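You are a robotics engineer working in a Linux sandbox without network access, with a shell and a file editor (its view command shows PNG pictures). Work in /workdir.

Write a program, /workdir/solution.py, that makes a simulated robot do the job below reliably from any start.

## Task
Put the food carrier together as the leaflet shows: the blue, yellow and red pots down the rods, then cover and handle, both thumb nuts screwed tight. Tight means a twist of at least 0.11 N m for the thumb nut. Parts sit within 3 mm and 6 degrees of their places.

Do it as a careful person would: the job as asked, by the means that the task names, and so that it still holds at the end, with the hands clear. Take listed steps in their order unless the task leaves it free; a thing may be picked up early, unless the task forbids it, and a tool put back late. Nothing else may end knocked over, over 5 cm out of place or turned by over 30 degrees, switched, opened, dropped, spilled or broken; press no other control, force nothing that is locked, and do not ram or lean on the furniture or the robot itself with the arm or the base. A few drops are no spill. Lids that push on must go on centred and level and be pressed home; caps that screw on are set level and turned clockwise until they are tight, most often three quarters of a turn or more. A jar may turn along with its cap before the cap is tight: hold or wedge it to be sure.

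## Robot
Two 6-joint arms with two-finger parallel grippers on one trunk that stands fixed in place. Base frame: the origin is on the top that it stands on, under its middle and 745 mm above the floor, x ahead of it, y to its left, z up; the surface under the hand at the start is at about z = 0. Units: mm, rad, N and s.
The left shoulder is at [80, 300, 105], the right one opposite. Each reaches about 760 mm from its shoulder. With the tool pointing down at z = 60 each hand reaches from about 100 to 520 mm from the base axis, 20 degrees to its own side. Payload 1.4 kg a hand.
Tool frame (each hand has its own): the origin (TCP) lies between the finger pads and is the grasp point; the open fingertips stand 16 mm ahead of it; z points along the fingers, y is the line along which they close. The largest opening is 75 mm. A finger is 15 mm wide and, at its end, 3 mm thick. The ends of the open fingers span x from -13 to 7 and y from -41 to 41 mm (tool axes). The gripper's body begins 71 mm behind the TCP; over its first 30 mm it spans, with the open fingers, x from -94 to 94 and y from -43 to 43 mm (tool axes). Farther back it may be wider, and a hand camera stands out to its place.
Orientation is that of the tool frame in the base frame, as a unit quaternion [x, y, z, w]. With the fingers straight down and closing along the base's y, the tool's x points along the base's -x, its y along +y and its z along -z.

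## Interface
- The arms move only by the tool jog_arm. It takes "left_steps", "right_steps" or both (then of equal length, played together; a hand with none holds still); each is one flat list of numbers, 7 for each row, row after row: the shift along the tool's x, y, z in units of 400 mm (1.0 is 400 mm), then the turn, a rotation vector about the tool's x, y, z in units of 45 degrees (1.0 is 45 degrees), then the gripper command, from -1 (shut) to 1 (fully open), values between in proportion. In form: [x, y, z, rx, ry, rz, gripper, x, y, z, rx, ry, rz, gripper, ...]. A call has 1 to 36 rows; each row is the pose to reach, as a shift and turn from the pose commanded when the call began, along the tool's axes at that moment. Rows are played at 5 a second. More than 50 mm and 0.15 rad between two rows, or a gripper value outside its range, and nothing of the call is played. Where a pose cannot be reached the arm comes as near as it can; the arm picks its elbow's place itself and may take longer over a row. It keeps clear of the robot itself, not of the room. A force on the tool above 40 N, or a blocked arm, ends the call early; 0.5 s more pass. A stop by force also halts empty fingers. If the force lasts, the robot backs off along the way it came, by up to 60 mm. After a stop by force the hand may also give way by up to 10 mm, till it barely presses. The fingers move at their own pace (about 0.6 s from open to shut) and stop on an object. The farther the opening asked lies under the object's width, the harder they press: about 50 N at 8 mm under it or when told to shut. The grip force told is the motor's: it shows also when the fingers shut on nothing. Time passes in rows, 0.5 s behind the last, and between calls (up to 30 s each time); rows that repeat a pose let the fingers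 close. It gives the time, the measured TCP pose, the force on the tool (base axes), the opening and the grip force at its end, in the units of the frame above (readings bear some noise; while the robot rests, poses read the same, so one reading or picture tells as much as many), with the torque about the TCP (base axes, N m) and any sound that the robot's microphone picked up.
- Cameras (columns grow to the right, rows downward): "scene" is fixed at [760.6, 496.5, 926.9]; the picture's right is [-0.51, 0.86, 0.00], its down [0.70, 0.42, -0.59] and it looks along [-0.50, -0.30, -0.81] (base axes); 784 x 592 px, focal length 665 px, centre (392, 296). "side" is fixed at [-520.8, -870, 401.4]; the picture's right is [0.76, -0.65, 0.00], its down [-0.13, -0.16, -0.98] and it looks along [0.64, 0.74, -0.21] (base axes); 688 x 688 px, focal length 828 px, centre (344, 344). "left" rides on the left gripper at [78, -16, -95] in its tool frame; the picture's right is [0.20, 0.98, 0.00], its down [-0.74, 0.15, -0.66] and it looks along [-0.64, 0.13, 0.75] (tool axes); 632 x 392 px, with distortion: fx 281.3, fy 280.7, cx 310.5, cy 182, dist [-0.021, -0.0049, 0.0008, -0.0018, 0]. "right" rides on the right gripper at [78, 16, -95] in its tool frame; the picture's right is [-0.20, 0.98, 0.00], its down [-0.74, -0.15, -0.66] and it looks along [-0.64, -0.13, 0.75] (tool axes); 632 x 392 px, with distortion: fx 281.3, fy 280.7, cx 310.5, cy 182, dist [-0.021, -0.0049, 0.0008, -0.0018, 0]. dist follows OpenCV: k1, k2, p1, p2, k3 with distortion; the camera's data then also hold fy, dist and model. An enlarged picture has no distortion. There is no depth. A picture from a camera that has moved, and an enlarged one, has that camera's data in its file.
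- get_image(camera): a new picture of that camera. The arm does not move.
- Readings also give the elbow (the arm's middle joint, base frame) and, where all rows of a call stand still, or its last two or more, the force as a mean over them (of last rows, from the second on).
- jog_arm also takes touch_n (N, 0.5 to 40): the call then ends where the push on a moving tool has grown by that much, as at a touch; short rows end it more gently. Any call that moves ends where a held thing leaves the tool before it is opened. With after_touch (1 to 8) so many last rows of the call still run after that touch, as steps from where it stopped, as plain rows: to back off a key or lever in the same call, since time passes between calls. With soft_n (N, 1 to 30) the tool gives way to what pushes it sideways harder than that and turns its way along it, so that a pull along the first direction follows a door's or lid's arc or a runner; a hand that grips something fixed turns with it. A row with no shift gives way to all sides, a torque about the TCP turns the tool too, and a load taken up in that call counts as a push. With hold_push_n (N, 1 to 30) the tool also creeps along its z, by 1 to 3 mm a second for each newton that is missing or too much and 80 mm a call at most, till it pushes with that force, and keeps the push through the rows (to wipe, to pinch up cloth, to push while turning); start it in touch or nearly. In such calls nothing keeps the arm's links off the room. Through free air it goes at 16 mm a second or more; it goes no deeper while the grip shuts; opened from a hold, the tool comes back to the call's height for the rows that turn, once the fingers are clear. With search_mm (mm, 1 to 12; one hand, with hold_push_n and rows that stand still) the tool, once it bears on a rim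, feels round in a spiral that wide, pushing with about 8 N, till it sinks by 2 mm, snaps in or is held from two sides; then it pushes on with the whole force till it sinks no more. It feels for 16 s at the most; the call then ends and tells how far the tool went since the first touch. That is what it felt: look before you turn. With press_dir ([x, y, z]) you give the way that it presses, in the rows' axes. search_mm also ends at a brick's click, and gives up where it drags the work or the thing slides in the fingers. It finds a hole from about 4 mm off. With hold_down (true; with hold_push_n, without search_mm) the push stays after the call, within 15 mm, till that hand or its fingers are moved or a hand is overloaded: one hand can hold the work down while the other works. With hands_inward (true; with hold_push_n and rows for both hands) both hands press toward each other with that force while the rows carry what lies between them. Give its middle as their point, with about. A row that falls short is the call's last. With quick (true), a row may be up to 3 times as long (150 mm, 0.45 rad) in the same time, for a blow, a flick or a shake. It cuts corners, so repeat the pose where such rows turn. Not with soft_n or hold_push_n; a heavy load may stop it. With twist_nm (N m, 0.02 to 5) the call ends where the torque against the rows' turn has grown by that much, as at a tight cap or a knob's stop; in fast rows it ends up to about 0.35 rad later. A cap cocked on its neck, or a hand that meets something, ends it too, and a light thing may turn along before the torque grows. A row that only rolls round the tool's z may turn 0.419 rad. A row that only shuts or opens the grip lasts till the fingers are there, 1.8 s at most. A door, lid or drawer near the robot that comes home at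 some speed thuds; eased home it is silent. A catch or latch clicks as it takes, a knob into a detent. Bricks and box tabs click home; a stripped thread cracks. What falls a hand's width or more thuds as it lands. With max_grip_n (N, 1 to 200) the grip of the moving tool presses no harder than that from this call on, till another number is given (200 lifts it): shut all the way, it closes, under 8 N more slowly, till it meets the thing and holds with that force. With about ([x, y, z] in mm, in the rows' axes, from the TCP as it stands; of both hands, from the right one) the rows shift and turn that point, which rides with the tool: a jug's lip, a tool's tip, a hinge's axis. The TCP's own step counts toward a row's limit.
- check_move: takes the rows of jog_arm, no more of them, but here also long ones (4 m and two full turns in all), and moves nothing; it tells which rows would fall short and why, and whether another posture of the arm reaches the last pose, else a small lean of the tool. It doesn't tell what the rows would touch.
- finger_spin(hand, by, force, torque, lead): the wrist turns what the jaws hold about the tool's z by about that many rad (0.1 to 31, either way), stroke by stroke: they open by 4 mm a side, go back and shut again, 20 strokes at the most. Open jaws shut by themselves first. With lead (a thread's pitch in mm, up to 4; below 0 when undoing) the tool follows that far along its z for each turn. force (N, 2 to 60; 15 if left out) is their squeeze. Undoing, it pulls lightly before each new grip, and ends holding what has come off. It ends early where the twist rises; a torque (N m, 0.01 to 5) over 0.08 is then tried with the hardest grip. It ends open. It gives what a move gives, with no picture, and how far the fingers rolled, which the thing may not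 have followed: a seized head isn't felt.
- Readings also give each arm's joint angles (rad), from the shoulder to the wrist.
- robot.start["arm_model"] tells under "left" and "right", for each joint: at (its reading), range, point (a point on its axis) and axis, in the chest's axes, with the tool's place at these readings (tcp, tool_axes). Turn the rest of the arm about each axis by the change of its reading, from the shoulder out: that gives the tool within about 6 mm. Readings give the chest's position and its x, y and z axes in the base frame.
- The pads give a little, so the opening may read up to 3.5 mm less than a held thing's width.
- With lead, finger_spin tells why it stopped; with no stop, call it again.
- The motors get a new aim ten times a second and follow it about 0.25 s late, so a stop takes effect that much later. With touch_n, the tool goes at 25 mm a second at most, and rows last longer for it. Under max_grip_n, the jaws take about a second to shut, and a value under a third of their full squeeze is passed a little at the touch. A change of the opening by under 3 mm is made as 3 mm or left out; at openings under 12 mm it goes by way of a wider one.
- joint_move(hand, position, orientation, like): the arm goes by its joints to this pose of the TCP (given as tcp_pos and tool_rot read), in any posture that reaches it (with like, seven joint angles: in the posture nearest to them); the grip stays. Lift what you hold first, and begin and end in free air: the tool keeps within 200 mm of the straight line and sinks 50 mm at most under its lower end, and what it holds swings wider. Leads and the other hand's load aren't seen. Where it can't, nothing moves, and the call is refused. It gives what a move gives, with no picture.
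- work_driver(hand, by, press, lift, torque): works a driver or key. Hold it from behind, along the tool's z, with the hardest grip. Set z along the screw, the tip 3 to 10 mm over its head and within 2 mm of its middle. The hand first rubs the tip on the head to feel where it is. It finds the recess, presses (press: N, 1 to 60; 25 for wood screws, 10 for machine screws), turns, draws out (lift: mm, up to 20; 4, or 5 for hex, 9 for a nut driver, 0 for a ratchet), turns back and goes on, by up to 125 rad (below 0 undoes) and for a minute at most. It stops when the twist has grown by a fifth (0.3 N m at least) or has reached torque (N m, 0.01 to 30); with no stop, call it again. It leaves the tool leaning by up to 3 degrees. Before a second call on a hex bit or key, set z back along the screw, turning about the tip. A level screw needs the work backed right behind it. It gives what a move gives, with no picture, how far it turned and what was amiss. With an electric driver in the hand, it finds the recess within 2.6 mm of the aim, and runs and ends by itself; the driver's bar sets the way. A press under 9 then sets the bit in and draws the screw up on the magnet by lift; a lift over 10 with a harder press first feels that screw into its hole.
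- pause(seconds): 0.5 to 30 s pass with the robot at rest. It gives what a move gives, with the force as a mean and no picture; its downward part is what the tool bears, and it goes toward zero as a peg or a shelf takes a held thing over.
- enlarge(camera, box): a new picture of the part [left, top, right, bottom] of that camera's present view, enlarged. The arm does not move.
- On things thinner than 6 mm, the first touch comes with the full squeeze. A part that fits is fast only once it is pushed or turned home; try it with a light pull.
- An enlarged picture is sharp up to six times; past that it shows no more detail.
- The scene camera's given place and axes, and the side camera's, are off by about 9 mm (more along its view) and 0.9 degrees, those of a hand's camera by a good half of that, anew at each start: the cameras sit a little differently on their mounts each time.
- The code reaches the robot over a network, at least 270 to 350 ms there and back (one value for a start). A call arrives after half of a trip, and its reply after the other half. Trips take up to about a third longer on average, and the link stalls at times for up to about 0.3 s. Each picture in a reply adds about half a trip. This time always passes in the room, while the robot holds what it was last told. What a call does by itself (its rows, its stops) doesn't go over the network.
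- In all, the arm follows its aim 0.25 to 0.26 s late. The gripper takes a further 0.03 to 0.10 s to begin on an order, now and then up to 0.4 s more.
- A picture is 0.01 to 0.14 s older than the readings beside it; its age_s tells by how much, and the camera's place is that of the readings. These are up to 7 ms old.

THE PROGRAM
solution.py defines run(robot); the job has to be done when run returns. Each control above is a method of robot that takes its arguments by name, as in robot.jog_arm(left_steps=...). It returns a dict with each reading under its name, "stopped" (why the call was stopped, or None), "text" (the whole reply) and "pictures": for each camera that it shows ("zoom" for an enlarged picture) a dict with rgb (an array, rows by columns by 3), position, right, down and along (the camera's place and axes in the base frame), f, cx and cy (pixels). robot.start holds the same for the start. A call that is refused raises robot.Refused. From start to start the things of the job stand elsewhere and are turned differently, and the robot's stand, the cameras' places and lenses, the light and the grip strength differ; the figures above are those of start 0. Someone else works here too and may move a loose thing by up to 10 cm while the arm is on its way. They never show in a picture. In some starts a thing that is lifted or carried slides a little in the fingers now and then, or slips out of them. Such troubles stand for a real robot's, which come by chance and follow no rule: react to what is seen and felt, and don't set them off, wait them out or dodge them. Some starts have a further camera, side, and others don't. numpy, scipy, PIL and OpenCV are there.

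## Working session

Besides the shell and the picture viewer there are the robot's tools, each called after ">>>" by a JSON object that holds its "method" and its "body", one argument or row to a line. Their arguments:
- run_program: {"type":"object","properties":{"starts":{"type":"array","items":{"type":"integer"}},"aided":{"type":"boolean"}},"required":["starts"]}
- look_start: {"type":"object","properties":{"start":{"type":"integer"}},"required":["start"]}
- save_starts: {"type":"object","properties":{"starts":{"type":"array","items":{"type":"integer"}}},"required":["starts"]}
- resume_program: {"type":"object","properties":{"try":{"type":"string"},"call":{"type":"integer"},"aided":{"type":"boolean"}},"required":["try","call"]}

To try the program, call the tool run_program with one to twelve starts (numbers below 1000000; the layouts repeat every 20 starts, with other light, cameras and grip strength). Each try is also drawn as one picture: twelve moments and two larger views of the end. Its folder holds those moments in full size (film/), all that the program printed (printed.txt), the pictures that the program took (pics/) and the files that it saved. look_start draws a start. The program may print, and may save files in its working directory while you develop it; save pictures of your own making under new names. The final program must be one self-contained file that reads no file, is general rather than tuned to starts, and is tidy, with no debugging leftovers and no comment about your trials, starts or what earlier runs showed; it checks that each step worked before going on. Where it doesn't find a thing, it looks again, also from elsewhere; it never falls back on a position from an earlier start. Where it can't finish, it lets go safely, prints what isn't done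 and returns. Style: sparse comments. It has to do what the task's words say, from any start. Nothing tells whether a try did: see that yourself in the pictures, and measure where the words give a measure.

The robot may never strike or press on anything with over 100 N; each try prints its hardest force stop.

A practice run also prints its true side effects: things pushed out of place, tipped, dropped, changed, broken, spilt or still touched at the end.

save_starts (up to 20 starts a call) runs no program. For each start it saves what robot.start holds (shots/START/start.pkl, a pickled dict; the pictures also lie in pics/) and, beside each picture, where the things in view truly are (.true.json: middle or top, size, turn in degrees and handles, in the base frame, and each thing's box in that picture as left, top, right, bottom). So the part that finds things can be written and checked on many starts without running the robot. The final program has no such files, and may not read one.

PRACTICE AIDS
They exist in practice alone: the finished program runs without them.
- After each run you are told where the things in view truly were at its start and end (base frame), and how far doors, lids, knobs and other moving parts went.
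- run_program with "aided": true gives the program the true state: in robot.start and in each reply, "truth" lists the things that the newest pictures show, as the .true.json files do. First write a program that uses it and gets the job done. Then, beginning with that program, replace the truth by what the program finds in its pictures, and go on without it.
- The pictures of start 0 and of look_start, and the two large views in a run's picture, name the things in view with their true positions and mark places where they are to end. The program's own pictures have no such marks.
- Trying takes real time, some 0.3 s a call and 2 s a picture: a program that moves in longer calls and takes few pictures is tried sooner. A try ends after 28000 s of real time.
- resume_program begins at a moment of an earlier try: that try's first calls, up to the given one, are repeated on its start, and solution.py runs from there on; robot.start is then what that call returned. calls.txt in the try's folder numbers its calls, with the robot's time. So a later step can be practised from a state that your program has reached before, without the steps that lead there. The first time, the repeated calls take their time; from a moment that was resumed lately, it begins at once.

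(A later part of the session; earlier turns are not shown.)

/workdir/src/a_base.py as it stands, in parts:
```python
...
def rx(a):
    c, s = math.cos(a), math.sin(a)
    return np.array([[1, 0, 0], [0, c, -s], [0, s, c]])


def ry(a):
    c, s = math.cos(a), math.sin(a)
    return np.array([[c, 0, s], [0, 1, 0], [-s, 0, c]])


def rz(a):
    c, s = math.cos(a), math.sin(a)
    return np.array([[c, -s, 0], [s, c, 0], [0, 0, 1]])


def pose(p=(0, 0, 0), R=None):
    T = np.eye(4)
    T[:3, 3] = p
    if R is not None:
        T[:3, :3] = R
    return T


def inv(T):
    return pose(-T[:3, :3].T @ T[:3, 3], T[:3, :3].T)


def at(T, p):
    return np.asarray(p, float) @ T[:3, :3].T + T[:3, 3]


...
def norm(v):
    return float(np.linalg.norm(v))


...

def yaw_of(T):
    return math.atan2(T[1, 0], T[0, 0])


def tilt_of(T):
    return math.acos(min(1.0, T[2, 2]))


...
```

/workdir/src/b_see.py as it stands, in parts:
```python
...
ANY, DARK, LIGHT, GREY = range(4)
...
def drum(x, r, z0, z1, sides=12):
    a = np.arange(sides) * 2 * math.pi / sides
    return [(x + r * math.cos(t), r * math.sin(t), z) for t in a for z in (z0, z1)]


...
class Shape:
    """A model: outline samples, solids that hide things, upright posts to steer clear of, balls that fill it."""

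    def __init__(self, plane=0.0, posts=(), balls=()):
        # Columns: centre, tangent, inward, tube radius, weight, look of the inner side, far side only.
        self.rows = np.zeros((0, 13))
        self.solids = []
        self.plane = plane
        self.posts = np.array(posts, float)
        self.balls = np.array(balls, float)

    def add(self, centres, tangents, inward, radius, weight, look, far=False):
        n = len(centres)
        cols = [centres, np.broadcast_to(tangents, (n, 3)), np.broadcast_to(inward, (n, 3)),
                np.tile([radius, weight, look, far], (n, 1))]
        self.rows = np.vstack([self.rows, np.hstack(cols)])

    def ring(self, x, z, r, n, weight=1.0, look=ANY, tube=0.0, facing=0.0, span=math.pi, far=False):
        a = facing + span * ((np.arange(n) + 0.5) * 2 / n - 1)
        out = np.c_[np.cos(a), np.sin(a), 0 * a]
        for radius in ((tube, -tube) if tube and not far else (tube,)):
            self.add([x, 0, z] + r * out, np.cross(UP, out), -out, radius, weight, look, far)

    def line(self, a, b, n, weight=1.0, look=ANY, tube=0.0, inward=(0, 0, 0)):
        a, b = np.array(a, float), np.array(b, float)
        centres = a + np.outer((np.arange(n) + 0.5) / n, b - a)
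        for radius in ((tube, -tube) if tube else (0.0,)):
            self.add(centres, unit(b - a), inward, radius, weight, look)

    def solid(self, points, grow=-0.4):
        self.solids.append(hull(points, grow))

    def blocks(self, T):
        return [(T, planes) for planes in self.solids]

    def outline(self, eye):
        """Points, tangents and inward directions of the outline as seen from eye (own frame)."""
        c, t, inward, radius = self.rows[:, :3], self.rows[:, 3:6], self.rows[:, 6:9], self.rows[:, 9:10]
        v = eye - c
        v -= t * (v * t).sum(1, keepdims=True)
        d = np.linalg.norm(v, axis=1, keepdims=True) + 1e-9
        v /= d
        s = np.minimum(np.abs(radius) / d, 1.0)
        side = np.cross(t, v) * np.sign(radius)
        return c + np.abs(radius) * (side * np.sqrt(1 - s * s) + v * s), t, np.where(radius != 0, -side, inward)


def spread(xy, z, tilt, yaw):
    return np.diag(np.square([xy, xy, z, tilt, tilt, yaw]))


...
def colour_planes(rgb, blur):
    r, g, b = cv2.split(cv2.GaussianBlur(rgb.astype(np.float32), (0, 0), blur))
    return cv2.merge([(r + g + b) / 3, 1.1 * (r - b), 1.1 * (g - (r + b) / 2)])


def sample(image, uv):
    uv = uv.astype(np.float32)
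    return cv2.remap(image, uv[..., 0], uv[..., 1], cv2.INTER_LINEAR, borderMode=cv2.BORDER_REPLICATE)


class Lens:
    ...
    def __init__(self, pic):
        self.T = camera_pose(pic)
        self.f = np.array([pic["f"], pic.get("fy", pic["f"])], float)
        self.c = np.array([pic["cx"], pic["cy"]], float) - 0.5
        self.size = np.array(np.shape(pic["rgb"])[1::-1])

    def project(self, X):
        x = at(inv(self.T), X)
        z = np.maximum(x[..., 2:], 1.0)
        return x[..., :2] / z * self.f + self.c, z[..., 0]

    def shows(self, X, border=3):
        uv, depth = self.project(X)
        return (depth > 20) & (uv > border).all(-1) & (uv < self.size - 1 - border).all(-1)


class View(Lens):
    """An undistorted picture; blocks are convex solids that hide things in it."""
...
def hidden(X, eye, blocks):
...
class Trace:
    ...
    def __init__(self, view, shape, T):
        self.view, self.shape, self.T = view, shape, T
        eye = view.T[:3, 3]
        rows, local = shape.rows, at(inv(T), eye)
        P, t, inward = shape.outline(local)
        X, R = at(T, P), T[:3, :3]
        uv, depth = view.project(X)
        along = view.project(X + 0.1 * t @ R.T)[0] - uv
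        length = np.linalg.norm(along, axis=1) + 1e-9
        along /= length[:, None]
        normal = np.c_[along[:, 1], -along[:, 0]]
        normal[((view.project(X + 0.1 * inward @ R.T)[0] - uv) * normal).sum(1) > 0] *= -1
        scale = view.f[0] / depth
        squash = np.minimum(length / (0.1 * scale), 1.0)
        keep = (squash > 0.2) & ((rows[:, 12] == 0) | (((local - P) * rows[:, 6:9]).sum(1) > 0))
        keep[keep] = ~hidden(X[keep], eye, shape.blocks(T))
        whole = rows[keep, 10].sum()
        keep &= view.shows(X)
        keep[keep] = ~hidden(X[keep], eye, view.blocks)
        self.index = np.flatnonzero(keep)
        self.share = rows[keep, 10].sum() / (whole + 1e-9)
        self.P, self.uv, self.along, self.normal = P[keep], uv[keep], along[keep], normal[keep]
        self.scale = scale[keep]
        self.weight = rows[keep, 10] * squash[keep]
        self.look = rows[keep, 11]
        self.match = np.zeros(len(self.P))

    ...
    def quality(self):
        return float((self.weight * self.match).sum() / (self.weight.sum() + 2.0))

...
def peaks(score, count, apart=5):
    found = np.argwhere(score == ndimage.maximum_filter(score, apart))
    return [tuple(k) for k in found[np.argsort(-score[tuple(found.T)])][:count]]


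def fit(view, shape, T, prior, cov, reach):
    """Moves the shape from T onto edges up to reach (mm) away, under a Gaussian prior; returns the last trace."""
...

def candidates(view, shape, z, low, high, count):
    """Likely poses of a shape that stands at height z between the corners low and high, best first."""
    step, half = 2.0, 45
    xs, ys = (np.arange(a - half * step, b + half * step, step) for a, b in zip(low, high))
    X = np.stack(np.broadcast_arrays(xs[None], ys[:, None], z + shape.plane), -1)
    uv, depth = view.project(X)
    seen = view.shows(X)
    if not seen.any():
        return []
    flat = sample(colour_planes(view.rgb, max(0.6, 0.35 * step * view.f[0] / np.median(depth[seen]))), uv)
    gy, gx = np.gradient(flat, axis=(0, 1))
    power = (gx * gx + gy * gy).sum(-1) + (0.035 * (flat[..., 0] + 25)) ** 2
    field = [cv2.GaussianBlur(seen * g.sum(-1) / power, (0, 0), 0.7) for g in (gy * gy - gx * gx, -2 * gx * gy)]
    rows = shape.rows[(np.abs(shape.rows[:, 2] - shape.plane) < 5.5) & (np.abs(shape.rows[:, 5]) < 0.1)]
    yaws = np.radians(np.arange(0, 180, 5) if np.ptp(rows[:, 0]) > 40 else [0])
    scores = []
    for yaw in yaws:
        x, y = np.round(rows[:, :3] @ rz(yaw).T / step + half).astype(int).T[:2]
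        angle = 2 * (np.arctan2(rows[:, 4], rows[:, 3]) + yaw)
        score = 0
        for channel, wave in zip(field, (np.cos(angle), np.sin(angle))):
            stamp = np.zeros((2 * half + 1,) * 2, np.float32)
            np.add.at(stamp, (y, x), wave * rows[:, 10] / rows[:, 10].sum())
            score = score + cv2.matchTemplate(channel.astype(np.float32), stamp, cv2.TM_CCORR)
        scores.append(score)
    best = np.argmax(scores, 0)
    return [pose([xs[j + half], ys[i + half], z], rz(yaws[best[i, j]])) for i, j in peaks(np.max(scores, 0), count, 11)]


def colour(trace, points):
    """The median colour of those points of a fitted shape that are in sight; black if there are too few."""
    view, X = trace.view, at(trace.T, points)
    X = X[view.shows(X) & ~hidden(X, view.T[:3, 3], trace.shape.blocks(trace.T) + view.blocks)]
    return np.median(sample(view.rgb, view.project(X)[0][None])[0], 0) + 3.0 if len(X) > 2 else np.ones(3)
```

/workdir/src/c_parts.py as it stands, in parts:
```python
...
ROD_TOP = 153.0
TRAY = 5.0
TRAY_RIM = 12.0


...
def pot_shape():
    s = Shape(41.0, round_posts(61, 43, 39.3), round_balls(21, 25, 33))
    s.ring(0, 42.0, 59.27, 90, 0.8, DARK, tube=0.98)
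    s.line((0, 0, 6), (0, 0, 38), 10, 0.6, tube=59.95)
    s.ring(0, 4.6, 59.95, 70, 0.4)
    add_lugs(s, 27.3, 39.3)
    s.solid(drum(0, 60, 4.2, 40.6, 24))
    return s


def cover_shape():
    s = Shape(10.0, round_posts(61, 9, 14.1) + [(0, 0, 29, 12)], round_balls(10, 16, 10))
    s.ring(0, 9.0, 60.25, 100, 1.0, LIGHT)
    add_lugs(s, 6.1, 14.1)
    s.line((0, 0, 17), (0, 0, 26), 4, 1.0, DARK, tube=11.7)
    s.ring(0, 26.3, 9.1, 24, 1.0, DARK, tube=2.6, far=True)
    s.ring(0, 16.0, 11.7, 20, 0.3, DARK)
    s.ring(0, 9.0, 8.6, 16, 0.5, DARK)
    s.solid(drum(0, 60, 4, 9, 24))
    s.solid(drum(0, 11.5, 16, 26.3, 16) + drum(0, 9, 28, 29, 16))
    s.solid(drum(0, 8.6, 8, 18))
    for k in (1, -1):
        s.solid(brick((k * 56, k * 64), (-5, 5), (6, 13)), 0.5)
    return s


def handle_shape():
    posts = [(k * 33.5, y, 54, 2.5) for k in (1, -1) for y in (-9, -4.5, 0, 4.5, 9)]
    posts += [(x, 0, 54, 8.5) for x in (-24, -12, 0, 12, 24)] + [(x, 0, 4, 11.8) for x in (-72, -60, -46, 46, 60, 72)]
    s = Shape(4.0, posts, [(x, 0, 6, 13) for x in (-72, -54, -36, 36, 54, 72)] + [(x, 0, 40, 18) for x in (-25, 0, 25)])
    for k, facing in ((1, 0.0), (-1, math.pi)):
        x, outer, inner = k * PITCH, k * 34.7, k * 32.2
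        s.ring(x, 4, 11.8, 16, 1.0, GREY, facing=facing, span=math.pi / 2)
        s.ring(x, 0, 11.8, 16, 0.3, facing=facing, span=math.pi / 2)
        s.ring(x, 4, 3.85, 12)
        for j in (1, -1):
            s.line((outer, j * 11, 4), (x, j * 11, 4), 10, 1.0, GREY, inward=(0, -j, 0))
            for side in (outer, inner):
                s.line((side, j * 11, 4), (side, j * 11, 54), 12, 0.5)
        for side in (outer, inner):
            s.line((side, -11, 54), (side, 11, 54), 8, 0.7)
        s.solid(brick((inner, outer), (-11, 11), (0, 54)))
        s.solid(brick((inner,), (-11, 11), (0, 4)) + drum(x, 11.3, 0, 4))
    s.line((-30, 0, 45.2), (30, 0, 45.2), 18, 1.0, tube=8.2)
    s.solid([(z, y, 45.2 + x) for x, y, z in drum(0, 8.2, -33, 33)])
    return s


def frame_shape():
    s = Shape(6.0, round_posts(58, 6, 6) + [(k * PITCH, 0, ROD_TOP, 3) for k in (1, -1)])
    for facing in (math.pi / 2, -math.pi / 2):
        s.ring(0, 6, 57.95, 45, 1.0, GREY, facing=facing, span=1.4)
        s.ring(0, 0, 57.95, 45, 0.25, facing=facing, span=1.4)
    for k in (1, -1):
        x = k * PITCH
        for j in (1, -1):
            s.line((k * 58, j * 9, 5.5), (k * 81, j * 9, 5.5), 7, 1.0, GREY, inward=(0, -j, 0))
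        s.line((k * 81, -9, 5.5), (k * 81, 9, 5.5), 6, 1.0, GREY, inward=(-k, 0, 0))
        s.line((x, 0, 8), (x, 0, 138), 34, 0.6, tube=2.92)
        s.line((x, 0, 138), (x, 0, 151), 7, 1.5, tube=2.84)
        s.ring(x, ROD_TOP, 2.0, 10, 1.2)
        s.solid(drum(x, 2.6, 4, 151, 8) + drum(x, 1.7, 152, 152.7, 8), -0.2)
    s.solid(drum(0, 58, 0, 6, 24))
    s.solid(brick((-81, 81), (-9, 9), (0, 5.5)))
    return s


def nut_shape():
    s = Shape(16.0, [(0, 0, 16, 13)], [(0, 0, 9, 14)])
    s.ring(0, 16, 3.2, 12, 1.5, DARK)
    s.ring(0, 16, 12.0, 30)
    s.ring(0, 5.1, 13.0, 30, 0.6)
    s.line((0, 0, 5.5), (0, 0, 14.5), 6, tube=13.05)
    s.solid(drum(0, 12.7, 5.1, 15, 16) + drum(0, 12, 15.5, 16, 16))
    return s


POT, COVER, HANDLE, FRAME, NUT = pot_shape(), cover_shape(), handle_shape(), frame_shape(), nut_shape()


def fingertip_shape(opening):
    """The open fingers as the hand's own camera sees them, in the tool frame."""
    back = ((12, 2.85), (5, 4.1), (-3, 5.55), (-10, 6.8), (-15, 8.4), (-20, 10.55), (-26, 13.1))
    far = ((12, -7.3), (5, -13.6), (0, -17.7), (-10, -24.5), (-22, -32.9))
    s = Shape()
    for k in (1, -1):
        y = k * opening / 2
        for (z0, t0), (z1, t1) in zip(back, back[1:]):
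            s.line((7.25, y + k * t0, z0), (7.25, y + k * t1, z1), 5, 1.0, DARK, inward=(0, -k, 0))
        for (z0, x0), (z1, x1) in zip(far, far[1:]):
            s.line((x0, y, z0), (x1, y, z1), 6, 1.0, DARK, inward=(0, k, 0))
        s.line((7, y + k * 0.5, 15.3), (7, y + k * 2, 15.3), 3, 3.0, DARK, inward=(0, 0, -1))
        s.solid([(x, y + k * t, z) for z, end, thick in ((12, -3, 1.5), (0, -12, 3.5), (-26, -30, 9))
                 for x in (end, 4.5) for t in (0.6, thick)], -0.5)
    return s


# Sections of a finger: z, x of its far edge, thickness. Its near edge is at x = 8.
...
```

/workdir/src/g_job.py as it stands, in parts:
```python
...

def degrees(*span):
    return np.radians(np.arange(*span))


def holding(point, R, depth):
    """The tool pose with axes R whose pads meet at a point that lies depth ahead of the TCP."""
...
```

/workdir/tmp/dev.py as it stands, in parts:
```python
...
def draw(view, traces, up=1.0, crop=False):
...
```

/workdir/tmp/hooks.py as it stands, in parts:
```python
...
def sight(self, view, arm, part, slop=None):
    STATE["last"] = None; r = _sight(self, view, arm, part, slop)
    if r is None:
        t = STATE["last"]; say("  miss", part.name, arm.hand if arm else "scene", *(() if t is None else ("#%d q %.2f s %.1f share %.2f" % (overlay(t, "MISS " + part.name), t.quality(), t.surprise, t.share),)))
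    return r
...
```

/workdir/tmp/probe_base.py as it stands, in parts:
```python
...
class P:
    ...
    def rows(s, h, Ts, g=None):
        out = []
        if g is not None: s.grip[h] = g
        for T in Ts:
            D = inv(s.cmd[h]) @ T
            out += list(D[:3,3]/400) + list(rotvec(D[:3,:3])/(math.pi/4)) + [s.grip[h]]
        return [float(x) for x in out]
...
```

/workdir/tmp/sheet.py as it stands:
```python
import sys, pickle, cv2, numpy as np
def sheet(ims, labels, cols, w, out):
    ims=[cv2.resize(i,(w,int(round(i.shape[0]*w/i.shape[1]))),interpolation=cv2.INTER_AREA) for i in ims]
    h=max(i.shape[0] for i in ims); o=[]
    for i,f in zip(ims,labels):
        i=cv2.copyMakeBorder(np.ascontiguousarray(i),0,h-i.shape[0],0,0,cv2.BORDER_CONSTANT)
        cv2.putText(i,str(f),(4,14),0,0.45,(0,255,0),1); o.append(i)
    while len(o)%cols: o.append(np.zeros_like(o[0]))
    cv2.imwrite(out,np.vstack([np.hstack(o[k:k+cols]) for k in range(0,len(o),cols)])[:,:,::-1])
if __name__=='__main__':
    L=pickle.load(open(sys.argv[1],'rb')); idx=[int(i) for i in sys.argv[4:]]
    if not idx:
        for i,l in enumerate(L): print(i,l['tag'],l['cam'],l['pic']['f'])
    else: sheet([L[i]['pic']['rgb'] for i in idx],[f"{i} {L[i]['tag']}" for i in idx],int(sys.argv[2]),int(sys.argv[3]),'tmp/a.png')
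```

View /workdir/tmp/a.png

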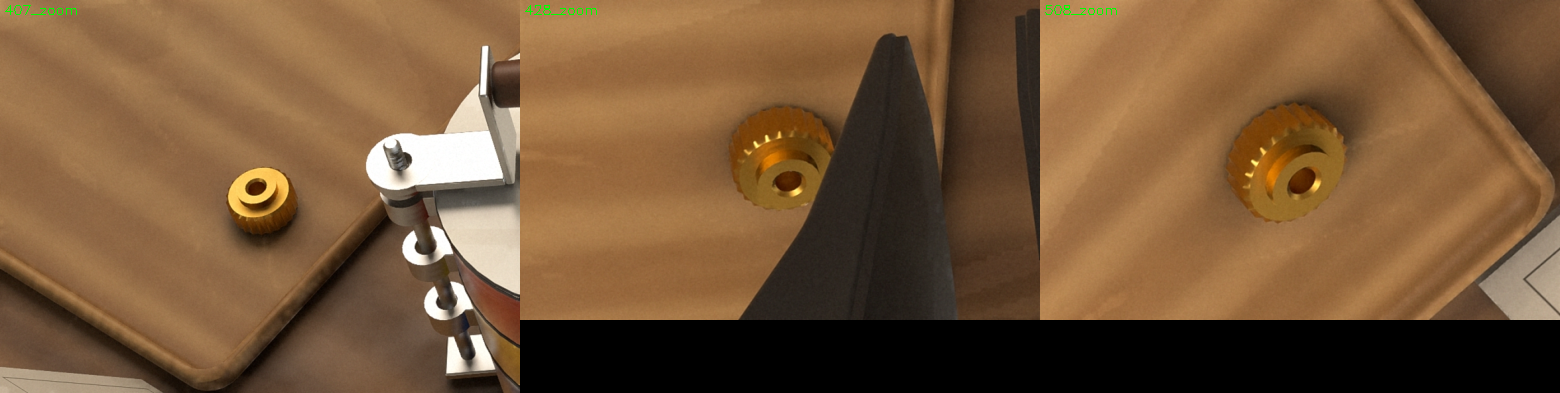

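```bash
cd /workdir
cp -r src tmp/src_v1 && python3 - <<'E'
import re
p='/workdir/src/b_see.py'; s=open(p).read()
s=s.replace('''    def __init__(self, plane=0.0, posts=(), balls=()):
        # Columns: centre, tangent, inward, tube radius, weight, look of the inner side, far side only.
        self.rows = np.zeros((0, 13))
        self.solids = []
        self.plane = plane
        self.posts = np.array(posts, float)
        self.balls = np.array(balls, float)
''','''    def __init__(self, posts=(), balls=()):
        # Columns: centre, tangent, inward, tube radius, weight, look of the inner side, far side only.
        self.rows = np.zeros((0, 13))
        self.solids = []
        self.posts = np.array(posts, float)
        self.balls = np.array(balls, float)
        # The ways it can lie on a top, upright first: its pose there and the turns that look different.
        self.rests = [(np.eye(4), degrees(0, 180, 5))]

    @property
    def size(self):
        return norm(np.ptp(self.rows[:, :3], axis=0))
''')
s=s.replace('''        """Points, tangents and inward directions of the outline as seen from eye (own frame)."""''',
'''        """Points, tangents and inward directions of the outline as seen from eye (own frame), and which are in sight."""''')
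s=s.replace('''        return c + np.abs(radius) * (side * np.sqrt(1 - s * s) + v * s), t, np.where(radius != 0, -side, inward)
''','''        P = c + np.abs(radius) * (side * np.sqrt(1 - s * s) + v * s)
        seen = (self.rows[:, 12] == 0) | (((eye - P) * inward).sum(1) > 0)
        return P, t, np.where(radius != 0, -side, inward), seen & ~hidden(P, eye, self.blocks(np.eye(4)))
''')
s=s.replace('''        rows, local = shape.rows, at(inv(T), eye)
        P, t, inward = shape.outline(local)
''','''        rows = shape.rows
        P, t, inward, keep = shape.outline(at(inv(T), eye))
''')
s=s.replace('''        keep = (squash > 0.2) & ((rows[:, 12] == 0) | (((local - P) * rows[:, 6:9]).sum(1) > 0))
        keep[keep] = ~hidden(X[keep], eye, shape.blocks(T))
''','''        keep &= squash > 0.2
''')
s=s.replace("        self.index = np.flatnonzero(keep)\n","")
a=s.index("def candidates("); b=s.index("def colour(trace")
s=s[:a]+'''def candidates(view, shape, rest, yaws, middle, extent, count):
    """Likely poses of a shape that lies as in rest, turned by one of the yaws, within extent (x, y) of a point."""
    eye, step = view.T[:3, 3], float(np.clip(max(extent) / 150, shape.size / 105, max(2.0, shape.size / 105)))
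    half, plane, stamps = int(0.5 * shape.size / step) + 12, None, []
    for yaw in yaws:
        T = pose(middle, rz(yaw)) @ rest
        P, t, _, keep = shape.outline(at(inv(T), eye))
        X = at(T, np.stack([P[keep], P[keep] + 0.1 * t[keep]]))
        weight = shape.rows[keep, 10]
        if plane is None:
            plane = np.median(np.repeat(X[0, :, 2], np.round(10 * weight).astype(int)))
        on_plane = (eye + (X - eye) * (plane - eye[2]) / (X[..., 2:] - eye[2]) - middle)[..., :2]
        cells = np.round(on_plane[0] / step + half).astype(int)
        weight = weight * (np.abs(X[0, :, 2] - plane) < 4.5 * (eye[2] - plane) / max(extent)) * (np.abs(cells - half) <= half).all(1)
        angle = 2 * np.arctan2(*(on_plane[1] - on_plane[0]).T[::-1])
        stamps.append(np.zeros((2 * half + 1, 2 * half + 1, 2), np.float32))
        np.add.at(stamps[-1], tuple(np.clip(cells, 0, 2 * half).T[::-1]), (weight * [np.cos(angle), np.sin(angle)]).T / (weight.sum() + 1))
    xs, ys = (c + step * np.arange(-half - int(e / step), half + int(e / step) + 1) for c, e in zip(middle, extent))
    X = np.stack(np.broadcast_arrays(xs[None], ys[:, None], plane), -1)
    uv, depth = view.project(X)
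    seen = view.shows(X)
    if not seen.any():
        return []
    flat = sample(colour_planes(view.rgb, max(0.6, 0.35 * step * view.f[0] / np.median(depth[seen]))), uv)
    gy, gx = np.gradient(flat, axis=(0, 1))
    power = (gx * gx + gy * gy).sum(-1) + (0.035 * (flat[..., 0] + 25)) ** 2
    field = np.dstack([seen * g.sum(-1) / power for g in (gy * gy - gx * gx, -2 * gx * gy)]).astype(np.float32)
    field = cv2.GaussianBlur(field, (0, 0), max(0.7, 1.0 / step))
    scores = np.array([cv2.matchTemplate(field, stamp, cv2.TM_CCORR) for stamp in stamps])
    best = scores.argmax(0)
    return [pose([xs[j + half], ys[i + half], middle[2]], rz(yaws[best[i, j]])) @ rest
            for i, j in peaks(scores.max(0), count, int(22 / step))]


'''+s[b:]
open(p,'w').write(s)

p='/workdir/src/a_base.py'; s=open(p).read()
s=s.replace('''def yaw_of(T):''','''def degrees(*span):
    return np.radians(np.arange(*span))


def yaw_of(T):''')
s=s.replace("    return math.acos(min(1.0, T[2, 2]))","    return math.acos(max(-1.0, min(1.0, T[2, 2])))")
open(p,'w').write(s)

p='/workdir/src/c_parts.py'; s=open(p).read()
s=s.replace("Shape(41.0, ","Shape(").replace("Shape(10.0, ","Shape(").replace("Shape(4.0, ","Shape(").replace("Shape(6.0, ","Shape(").replace("Shape(16.0, ","Shape(")
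s=s.replace('''TRAY = 5.0
TRAY_RIM = 12.0
''','''TRAY_FLOOR = 5.0
TRAY_RIM = 12.0
TRAY_HALF = np.array([145.0, 155.0])
''')
s=s.replace('''    s.solid([(z, y, 45.2 + x) for x, y, z in drum(0, 8.2, -33, 33)])
''','''    s.solid([(z, y, 45.2 + x) for x, y, z in drum(0, 8.2, -33, 33)])
    s.rests.append((pose([0, 27, 11.4], rx(math.pi / 2)), degrees(0, 360, 5)))
''')
a=s.index("def nut_shape"); b=s.index("def fingertip_shape")
s=s[:a]+'''def nut_shape():
    s = Shape([(0, 0, 16, 13)], [(0, 0, 9, 14)])
    s.ring(0, 16, 3.2, 12, 1.5, DARK)
    s.ring(0, 16, 12.0, 30)
    s.ring(0, 5.1, 13.0, 30, 0.6)
    s.line((0, 0, 5.5), (0, 0, 14.5), 6, tube=13.05)
    s.ring(0, 0, 7.2, 20)
    s.ring(0, 0, 3.2, 12, 1.5, DARK)
    s.line((0, 0, 0.5), (0, 0, 4.5), 3, 0.7, tube=7.25)
    s.solid(drum(0, 12.7, 5.1, 15, 16) + drum(0, 12, 15.5, 16, 16))
    s.solid(drum(0, 7.1, 0, 6, 16))
    s.rests = [(np.eye(4), [0.0]), (pose([-10.5, 0, 13], ry(math.pi / 2)), degrees(0, 360, 10)),
               (pose([0, 0, 16], ry(math.pi)), [0.0])]
    return s


def tray_shape():
    s = Shape()
    for k, (out, along) in enumerate([TRAY_HALF, TRAY_HALF[::-1]] * 2):
        R = rz(k * math.pi / 2)
        s.line(R @ [out, 20 - along, 7], R @ [out, along - 20, 7], 40, 1.0, LIGHT, inward=-R[:, 0])
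    s.rests = [(np.eye(4), degrees(0, 180, 2))]
    return s


POT, COVER, HANDLE, FRAME = pot_shape(), cover_shape(), handle_shape(), frame_shape()
NUT, TRAY = nut_shape(), tray_shape()


'''+s[b:]
open(p,'w').write(s)
E
cat tmp/dev.py | head -40; cat runs/020_start0/pics/508_zoom.json; ls shots/0 shots/0/pics
```

```text
import pickle, sys, time, json, glob
sys.path.insert(0,'/workdir/tmp')
from sheet import sheet
np.set_printoptions(precision=2,suppress=True,linewidth=200)
def draw(view, traces, up=1.0, crop=False):
    im = (255*(view.rgb/255.)**0.7).astype('uint8'); im = cv2.resize(im, None, fx=up, fy=up, interpolation=cv2.INTER_CUBIC); pts=[]
    for t in traces:
        if not len(t.P): continue
        uv = t.view.project(at(t.T, t.P))[0]; pts.append(uv)
        for p, m in zip(uv, t.match):
            cv2.circle(im, tuple(int(round(v)) for v in ((p+.5)*up-.5)*16), 16, (0,255,0) if m > .5 else (255,0,255), -1, cv2.LINE_AA, 4)
    if crop and pts:
        p=np.vstack(pts)*up; lo=np.maximum(p.min(0)-25,0).astype(int); hi=(p.max(0)+25).astype(int); im=im[lo[1]:hi[1],lo[0]:hi[0]]
    return im
{"position": [184.0, -90.1, 288.8], "right": [0.7103, 0.6554, 0.2568], "down": [0.3411, -0.6397, 0.6887], "along": [0.6157, -0.4016, -0.678], "f": 1639.5, "cx": -233.3, "cy": 729.0, "age_s": 0.041}shots/0:
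pics
start.pkl

shots/0/pics:
000_left.json
000_left.png
000_left.true.json
000_right.json
000_right.png
000_right.true.json
000_scene.json
000_scene.png
000_scene.true.json
000_side.json
000_side.png
000_side.true.json
```

```bash
cd /workdir && cat src/a_base.py src/b_see.py src/c_parts.py > tmp/vis.py && cat > tmp/t_cand.py <<'E'
exec(open('/workdir/tmp/vis.py').read()); exec(open('/workdir/tmp/dev.py').read())
import collections
NAMES={'pot':POT,'cover':COVER,'handle':HANDLE,'nut':NUT,'frame':FRAME,'tray':TRAY}
def kind(n):
    if n in('cover tray','pot tray'): return 'tray'
    for k in ('enamel pot','enamel cover','carrying handle','thumb nut','carrier frame'):
        if k in n: return k.split()[-1]
res=collections.defaultdict(list); tt=collections.Counter()
for s in range(20):
    st=pickle.load(open(f'/workdir/shots/{s}/start.pkl','rb')); v=View(st['pictures']['scene'])
    tr=json.load(open(f'/workdir/shots/{s}/pics/000_scene.true.json')); tr=tr if isinstance(tr,list) else tr['things']
    for k,shape in NAMES.items():
        t0=time.time(); z=0 if k in('frame','tray') else 5
        c=candidates(v,shape,*shape.rests[0],np.array([360,0,z]),(240,750),8); tt[k]+=time.time()-t0
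        for t in tr:
            if kind(t['name'])==k:
                d=[np.hypot(*(T[:2,3]-t['centre'][:2])) for T in c]; i=int(np.argmin(d))
                f=fit(v,shape,c[i],c[i],spread(30,3,.01,.1),6.0 if k=='tray' else 4.0)
                res[k].append((s,i if d[i]<32 else -1,round(f.quality(),2),round(f.share,2)))
for k in res: print(k,'%.1fs'%(tt[k]/20),'ranks',collections.Counter(r[1] for r in res[k]),'worst',sorted(res[k],key=lambda r:r[2])[:5])
E
python3 tmp/t_cand.py
```

```text
pot 0.8s ranks Counter({0: 15, 1: 15, 2: 12, -1: 6, 3: 4, 7: 3, 6: 2, 5: 2, 4: 1}) worst [(5, 7, 0.38, np.float64(1.0)), (15, 5, 0.38, np.float64(1.0)), (4, 6, 0.43, np.float64(1.0)), (13, 6, 0.44, np.float64(1.0)), (4, 7, 0.48, np.float64(1.0))]
cover 0.8s ranks Counter({0: 18, -1: 2}) worst [(9, 0, 0.74, np.float64(1.0)), (10, -1, 0.74, np.float64(1.0)), (5, 0, 0.75, np.float64(1.0)), (8, 0, 0.75, np.float64(1.0)), (7, 0, 0.77, np.float64(1.0))]
handle 0.7s ranks Counter({0: 17, -1: 2, 1: 1}) worst [(10, -1, 0.2, np.float64(1.0)), (15, -1, 0.33, np.float64(1.0)), (3, 0, 0.59, np.float64(1.0)), (18, 1, 0.67, np.float64(1.0)), (14, 0, 0.78, np.float64(1.0))]
nut 0.1s ranks Counter({1: 16, 0: 16, -1: 4, 7: 2, 5: 1, 4: 1}) worst [(3, 7, 0.51, np.float64(1.0)), (11, 1, 0.64, np.float64(1.0)), (15, -1, 0.64, np.float64(1.0)), (15, 7, 0.64, np.float64(1.0)), (11, 0, 0.67, np.float64(1.0))]
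frame 0.6s ranks Counter({-1: 16, 3: 1, 0: 1, 1: 1, 5: 1}) worst [(19, -1, 0.22, np.float64(1.0)), (10, -1, 0.23, np.float64(1.0)), (17, -1, 0.23, np.float64(1.0)), (11, -1, 0.26, np.float64(1.0)), (15, -1, 0.26, np.float64(1.0))]
tray 0.6s ranks Counter({0: 14, 1: 9, 2: 6, 7: 4, -1: 2, 3: 2, 4: 2, 5: 1}) worst [(14, 2, 0.45, np.float64(1.0)), (15, 7, 0.45, np.float64(1.0)), (2, 2, 0.46, np.float64(1.0)), (18, 3, 0.46, np.float64(1.0)), (15, -1, 0.49, np.float64(1.0))]
```

```bash
cd /workdir && python3 - <<'E'
p='/workdir/src/b_see.py'; s=open(p).read()
s=s.replace('''            plane = np.median(np.repeat(X[0, :, 2], np.round(10 * weight).astype(int)))''','''            level = np.abs(X[1, :, 2] - X[0, :, 2]) < 0.07
            plane = np.median(np.repeat(X[0, :, 2], np.round(10 * weight * level).astype(int)))''')
open(p,'w').write(s)
E
cat src/a_base.py src/b_see.py src/c_parts.py > tmp/vis.py; sed -i 's/d\[i\]<32/d[i]<45/; s/round(f.share,2)/float(round(f.share,2))/' tmp/t_cand.py; python3 tmp/t_cand.py
cat tmp/src_v1/a_base.py tmp/src_v1/b_see.py tmp/src_v1/c_parts.py > tmp/vis_old.py
sed -e 's/vis.py/vis_old.py/; s/,.tray.:TRAY//; s/candidates(v,shape,\*shape.rests\[0\],np.array(\[360,0,z\]),(240,750),8)/candidates(v,shape,z,(120,-750),(600,750),8)/' tmp/t_cand.py > tmp/t_old.py; echo OLD; python3 tmp/t_old.py
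```

```text
pot 0.8s ranks Counter({0: 16, 1: 16, 2: 12, -1: 4, 3: 4, 7: 3, 6: 2, 5: 2, 4: 1}) worst [(5, 7, 0.38, 1.0), (15, 5, 0.38, 1.0), (4, 6, 0.43, 1.0), (13, 6, 0.44, 1.0), (4, 7, 0.48, 1.0)]
cover 0.8s ranks Counter({0: 19, 2: 1}) worst [(9, 0, 0.74, 1.0), (10, 2, 0.74, 1.0), (5, 0, 0.75, 1.0), (8, 0, 0.75, 1.0), (7, 0, 0.77, 1.0)]
handle 0.7s ranks Counter({0: 17, 6: 1, -1: 1, 1: 1}) worst [(15, -1, 0.33, 1.0), (3, 0, 0.59, 1.0), (10, 6, 0.67, 1.0), (18, 1, 0.67, 1.0), (14, 0, 0.78, 1.0)]
nut 0.1s ranks Counter({0: 18, 1: 17, 7: 2, -1: 1, 5: 1, 4: 1}) worst [(3, 7, 0.51, 1.0), (11, 1, 0.64, 1.0), (15, -1, 0.64, 1.0), (15, 7, 0.64, 1.0), (11, 0, 0.67, 1.0)]
frame 0.7s ranks Counter({0: 17, 2: 2, 3: 1}) worst [(11, 2, 0.5, 1.0), (14, 3, 0.52, 1.0), (17, 0, 0.53, 1.0), (15, 0, 0.6, 1.0), (16, 2, 0.62, 1.0)]
tray 0.6s ranks Counter({0: 14, 1: 9, 2: 6, 7: 4, -1: 2, 3: 2, 4: 2, 5: 1}) worst [(14, 2, 0.45, 1.0), (15, 7, 0.45, 1.0), (2, 2, 0.46, 1.0), (18, 3, 0.46, 1.0), (15, -1, 0.49, 1.0)]
OLD
pot 0.3s ranks Counter({1: 17, 0: 16, 2: 10, -1: 4, 4: 4, 6: 3, 3: 3, 7: 2, 5: 1}) worst [(18, -1, 0.33, 1.0), (15, 5, 0.39, 1.0), (13, 6, 0.46, 1.0), (4, 7, 0.47, 1.0), (4, 6, 0.48, 1.0)]
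cover 0.2s ranks Counter({2: 8, 3: 5, 0: 4, 1: 3}) worst [(9, 2, 0.74, 1.0), (10, 2, 0.74, 1.0), (5, 2, 0.75, 1.0), (8, 2, 0.76, 1.0), (7, 3, 0.77, 1.0)]
handle 0.3s ranks Counter({0: 18, 3: 1, -1: 1}) worst [(3, 0, 0.59, 1.0), (15, -1, 0.62, 1.0), (10, 3, 0.67, 1.0), (18, 0, 0.67, 1.0), (14, 0, 0.78, 1.0)]
nut 0.1s ranks Counter({1: 19, 0: 17, -1: 2, 6: 1, 4: 1}) worst [(11, 1, 0.64, 1.0), (15, -1, 0.64, 1.0), (15, 6, 0.64, 1.0), (11, 0, 0.67, 1.0), (6, 0, 0.68, 1.0)]
frame 0.3s ranks Counter({0: 16, 1: 1, 3: 1, 5: 1, 2: 1}) worst [(11, 3, 0.5, 1.0), (14, 5, 0.52, 1.0), (17, 0, 0.54, 1.0), (16, 2, 0.62, 1.0), (15, 0, 0.63, 1.0)]
```

```bash
cd /workdir && cat > tmp/t_tray.py <<'E'
exec(open('/workdir/tmp/vis.py').read()); exec(open('/workdir/tmp/dev.py').read())
ims=[]
for s in (2,14,15):
    st=pickle.load(open(f'/workdir/shots/{s}/start.pkl','rb')); v=View(st['pictures']['scene'])
    c=candidates(v,TRAY,*TRAY.rests[0],np.array([360,0,0]),(120,600),12)
    fs=[fit(v,TRAY,T,T,spread(30,8,.02,.1),8.0) for T in c]
    print(s,[(f.T[:2,3].round(),round(math.degrees(yaw_of(f.T))),round(f.quality(),2)) for f in fs])
    fs.sort(key=lambda f:-f.quality()); ims.append(draw(v,fs[:2]))
cv2.imwrite('/workdir/tmp/a.png',np.hstack([cv2.resize(i,None,fx=.8,fy=.8,interpolation=cv2.INTER_AREA) for i in ims])[:,:,::-1])
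E
python3 tmp/t_tray.py
```

```text
2 [(array([ 339., -218.]), 1, 0.82), (array([354., 464.]), 1, 0.74), (array([335., 474.]), -178, 0.74), (array([335.,  93.]), 0, 0.63), (array([352., 511.]), 89, 0.63), (array([257., 512.]), 91, 0.54), (array([334., 511.]), 90, 0.62), (array([365., -62.]), 2, 0.62), (array([369., 510.]), 91, 0.59), (array([ 337., -300.]), 0, 0.59), (array([319., 491.]), 180, 0.5), (array([ 239., -217.]), 0, 0.54)]
14 [(array([ 320., -203.]), 0, 0.79), (array([310., 476.]), -1, 0.71), (array([ 317., -267.]), 0, 0.55), (array([272., 477.]), -1, 0.48), (array([ 398., -178.]), 89, 0.48), (array([237., 478.]), -1, 0.52), (array([252., 478.]), 179, 0.47), (array([342., 134.]), 0, 0.57), (array([ 324., -218.]), 89, 0.45), (array([310., 127.]), 178, 0.51), (array([252., 523.]), -1, 0.51), (array([ 230., -188.]), 90, 0.52)]
15 [(array([ 353., -301.]), -1, 0.59), (array([366., 183.]), 89, 0.45), (array([ 251., -302.]), -2, 0.51), (array([350., 462.]), 176, 0.52), (array([ 422., -308.]), 89, 0.39), (array([ 366., -236.]), 90, 0.55), (array([ 331., -312.]), 89, 0.47), (array([331., 160.]), 175, 0.48), (array([343., 507.]), -1, 0.46), (array([ 300., -305.]), -180, 0.4), (array([393., 166.]), 178, 0.37), (array([ 387., -303.]), 180, 0.41)]
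```

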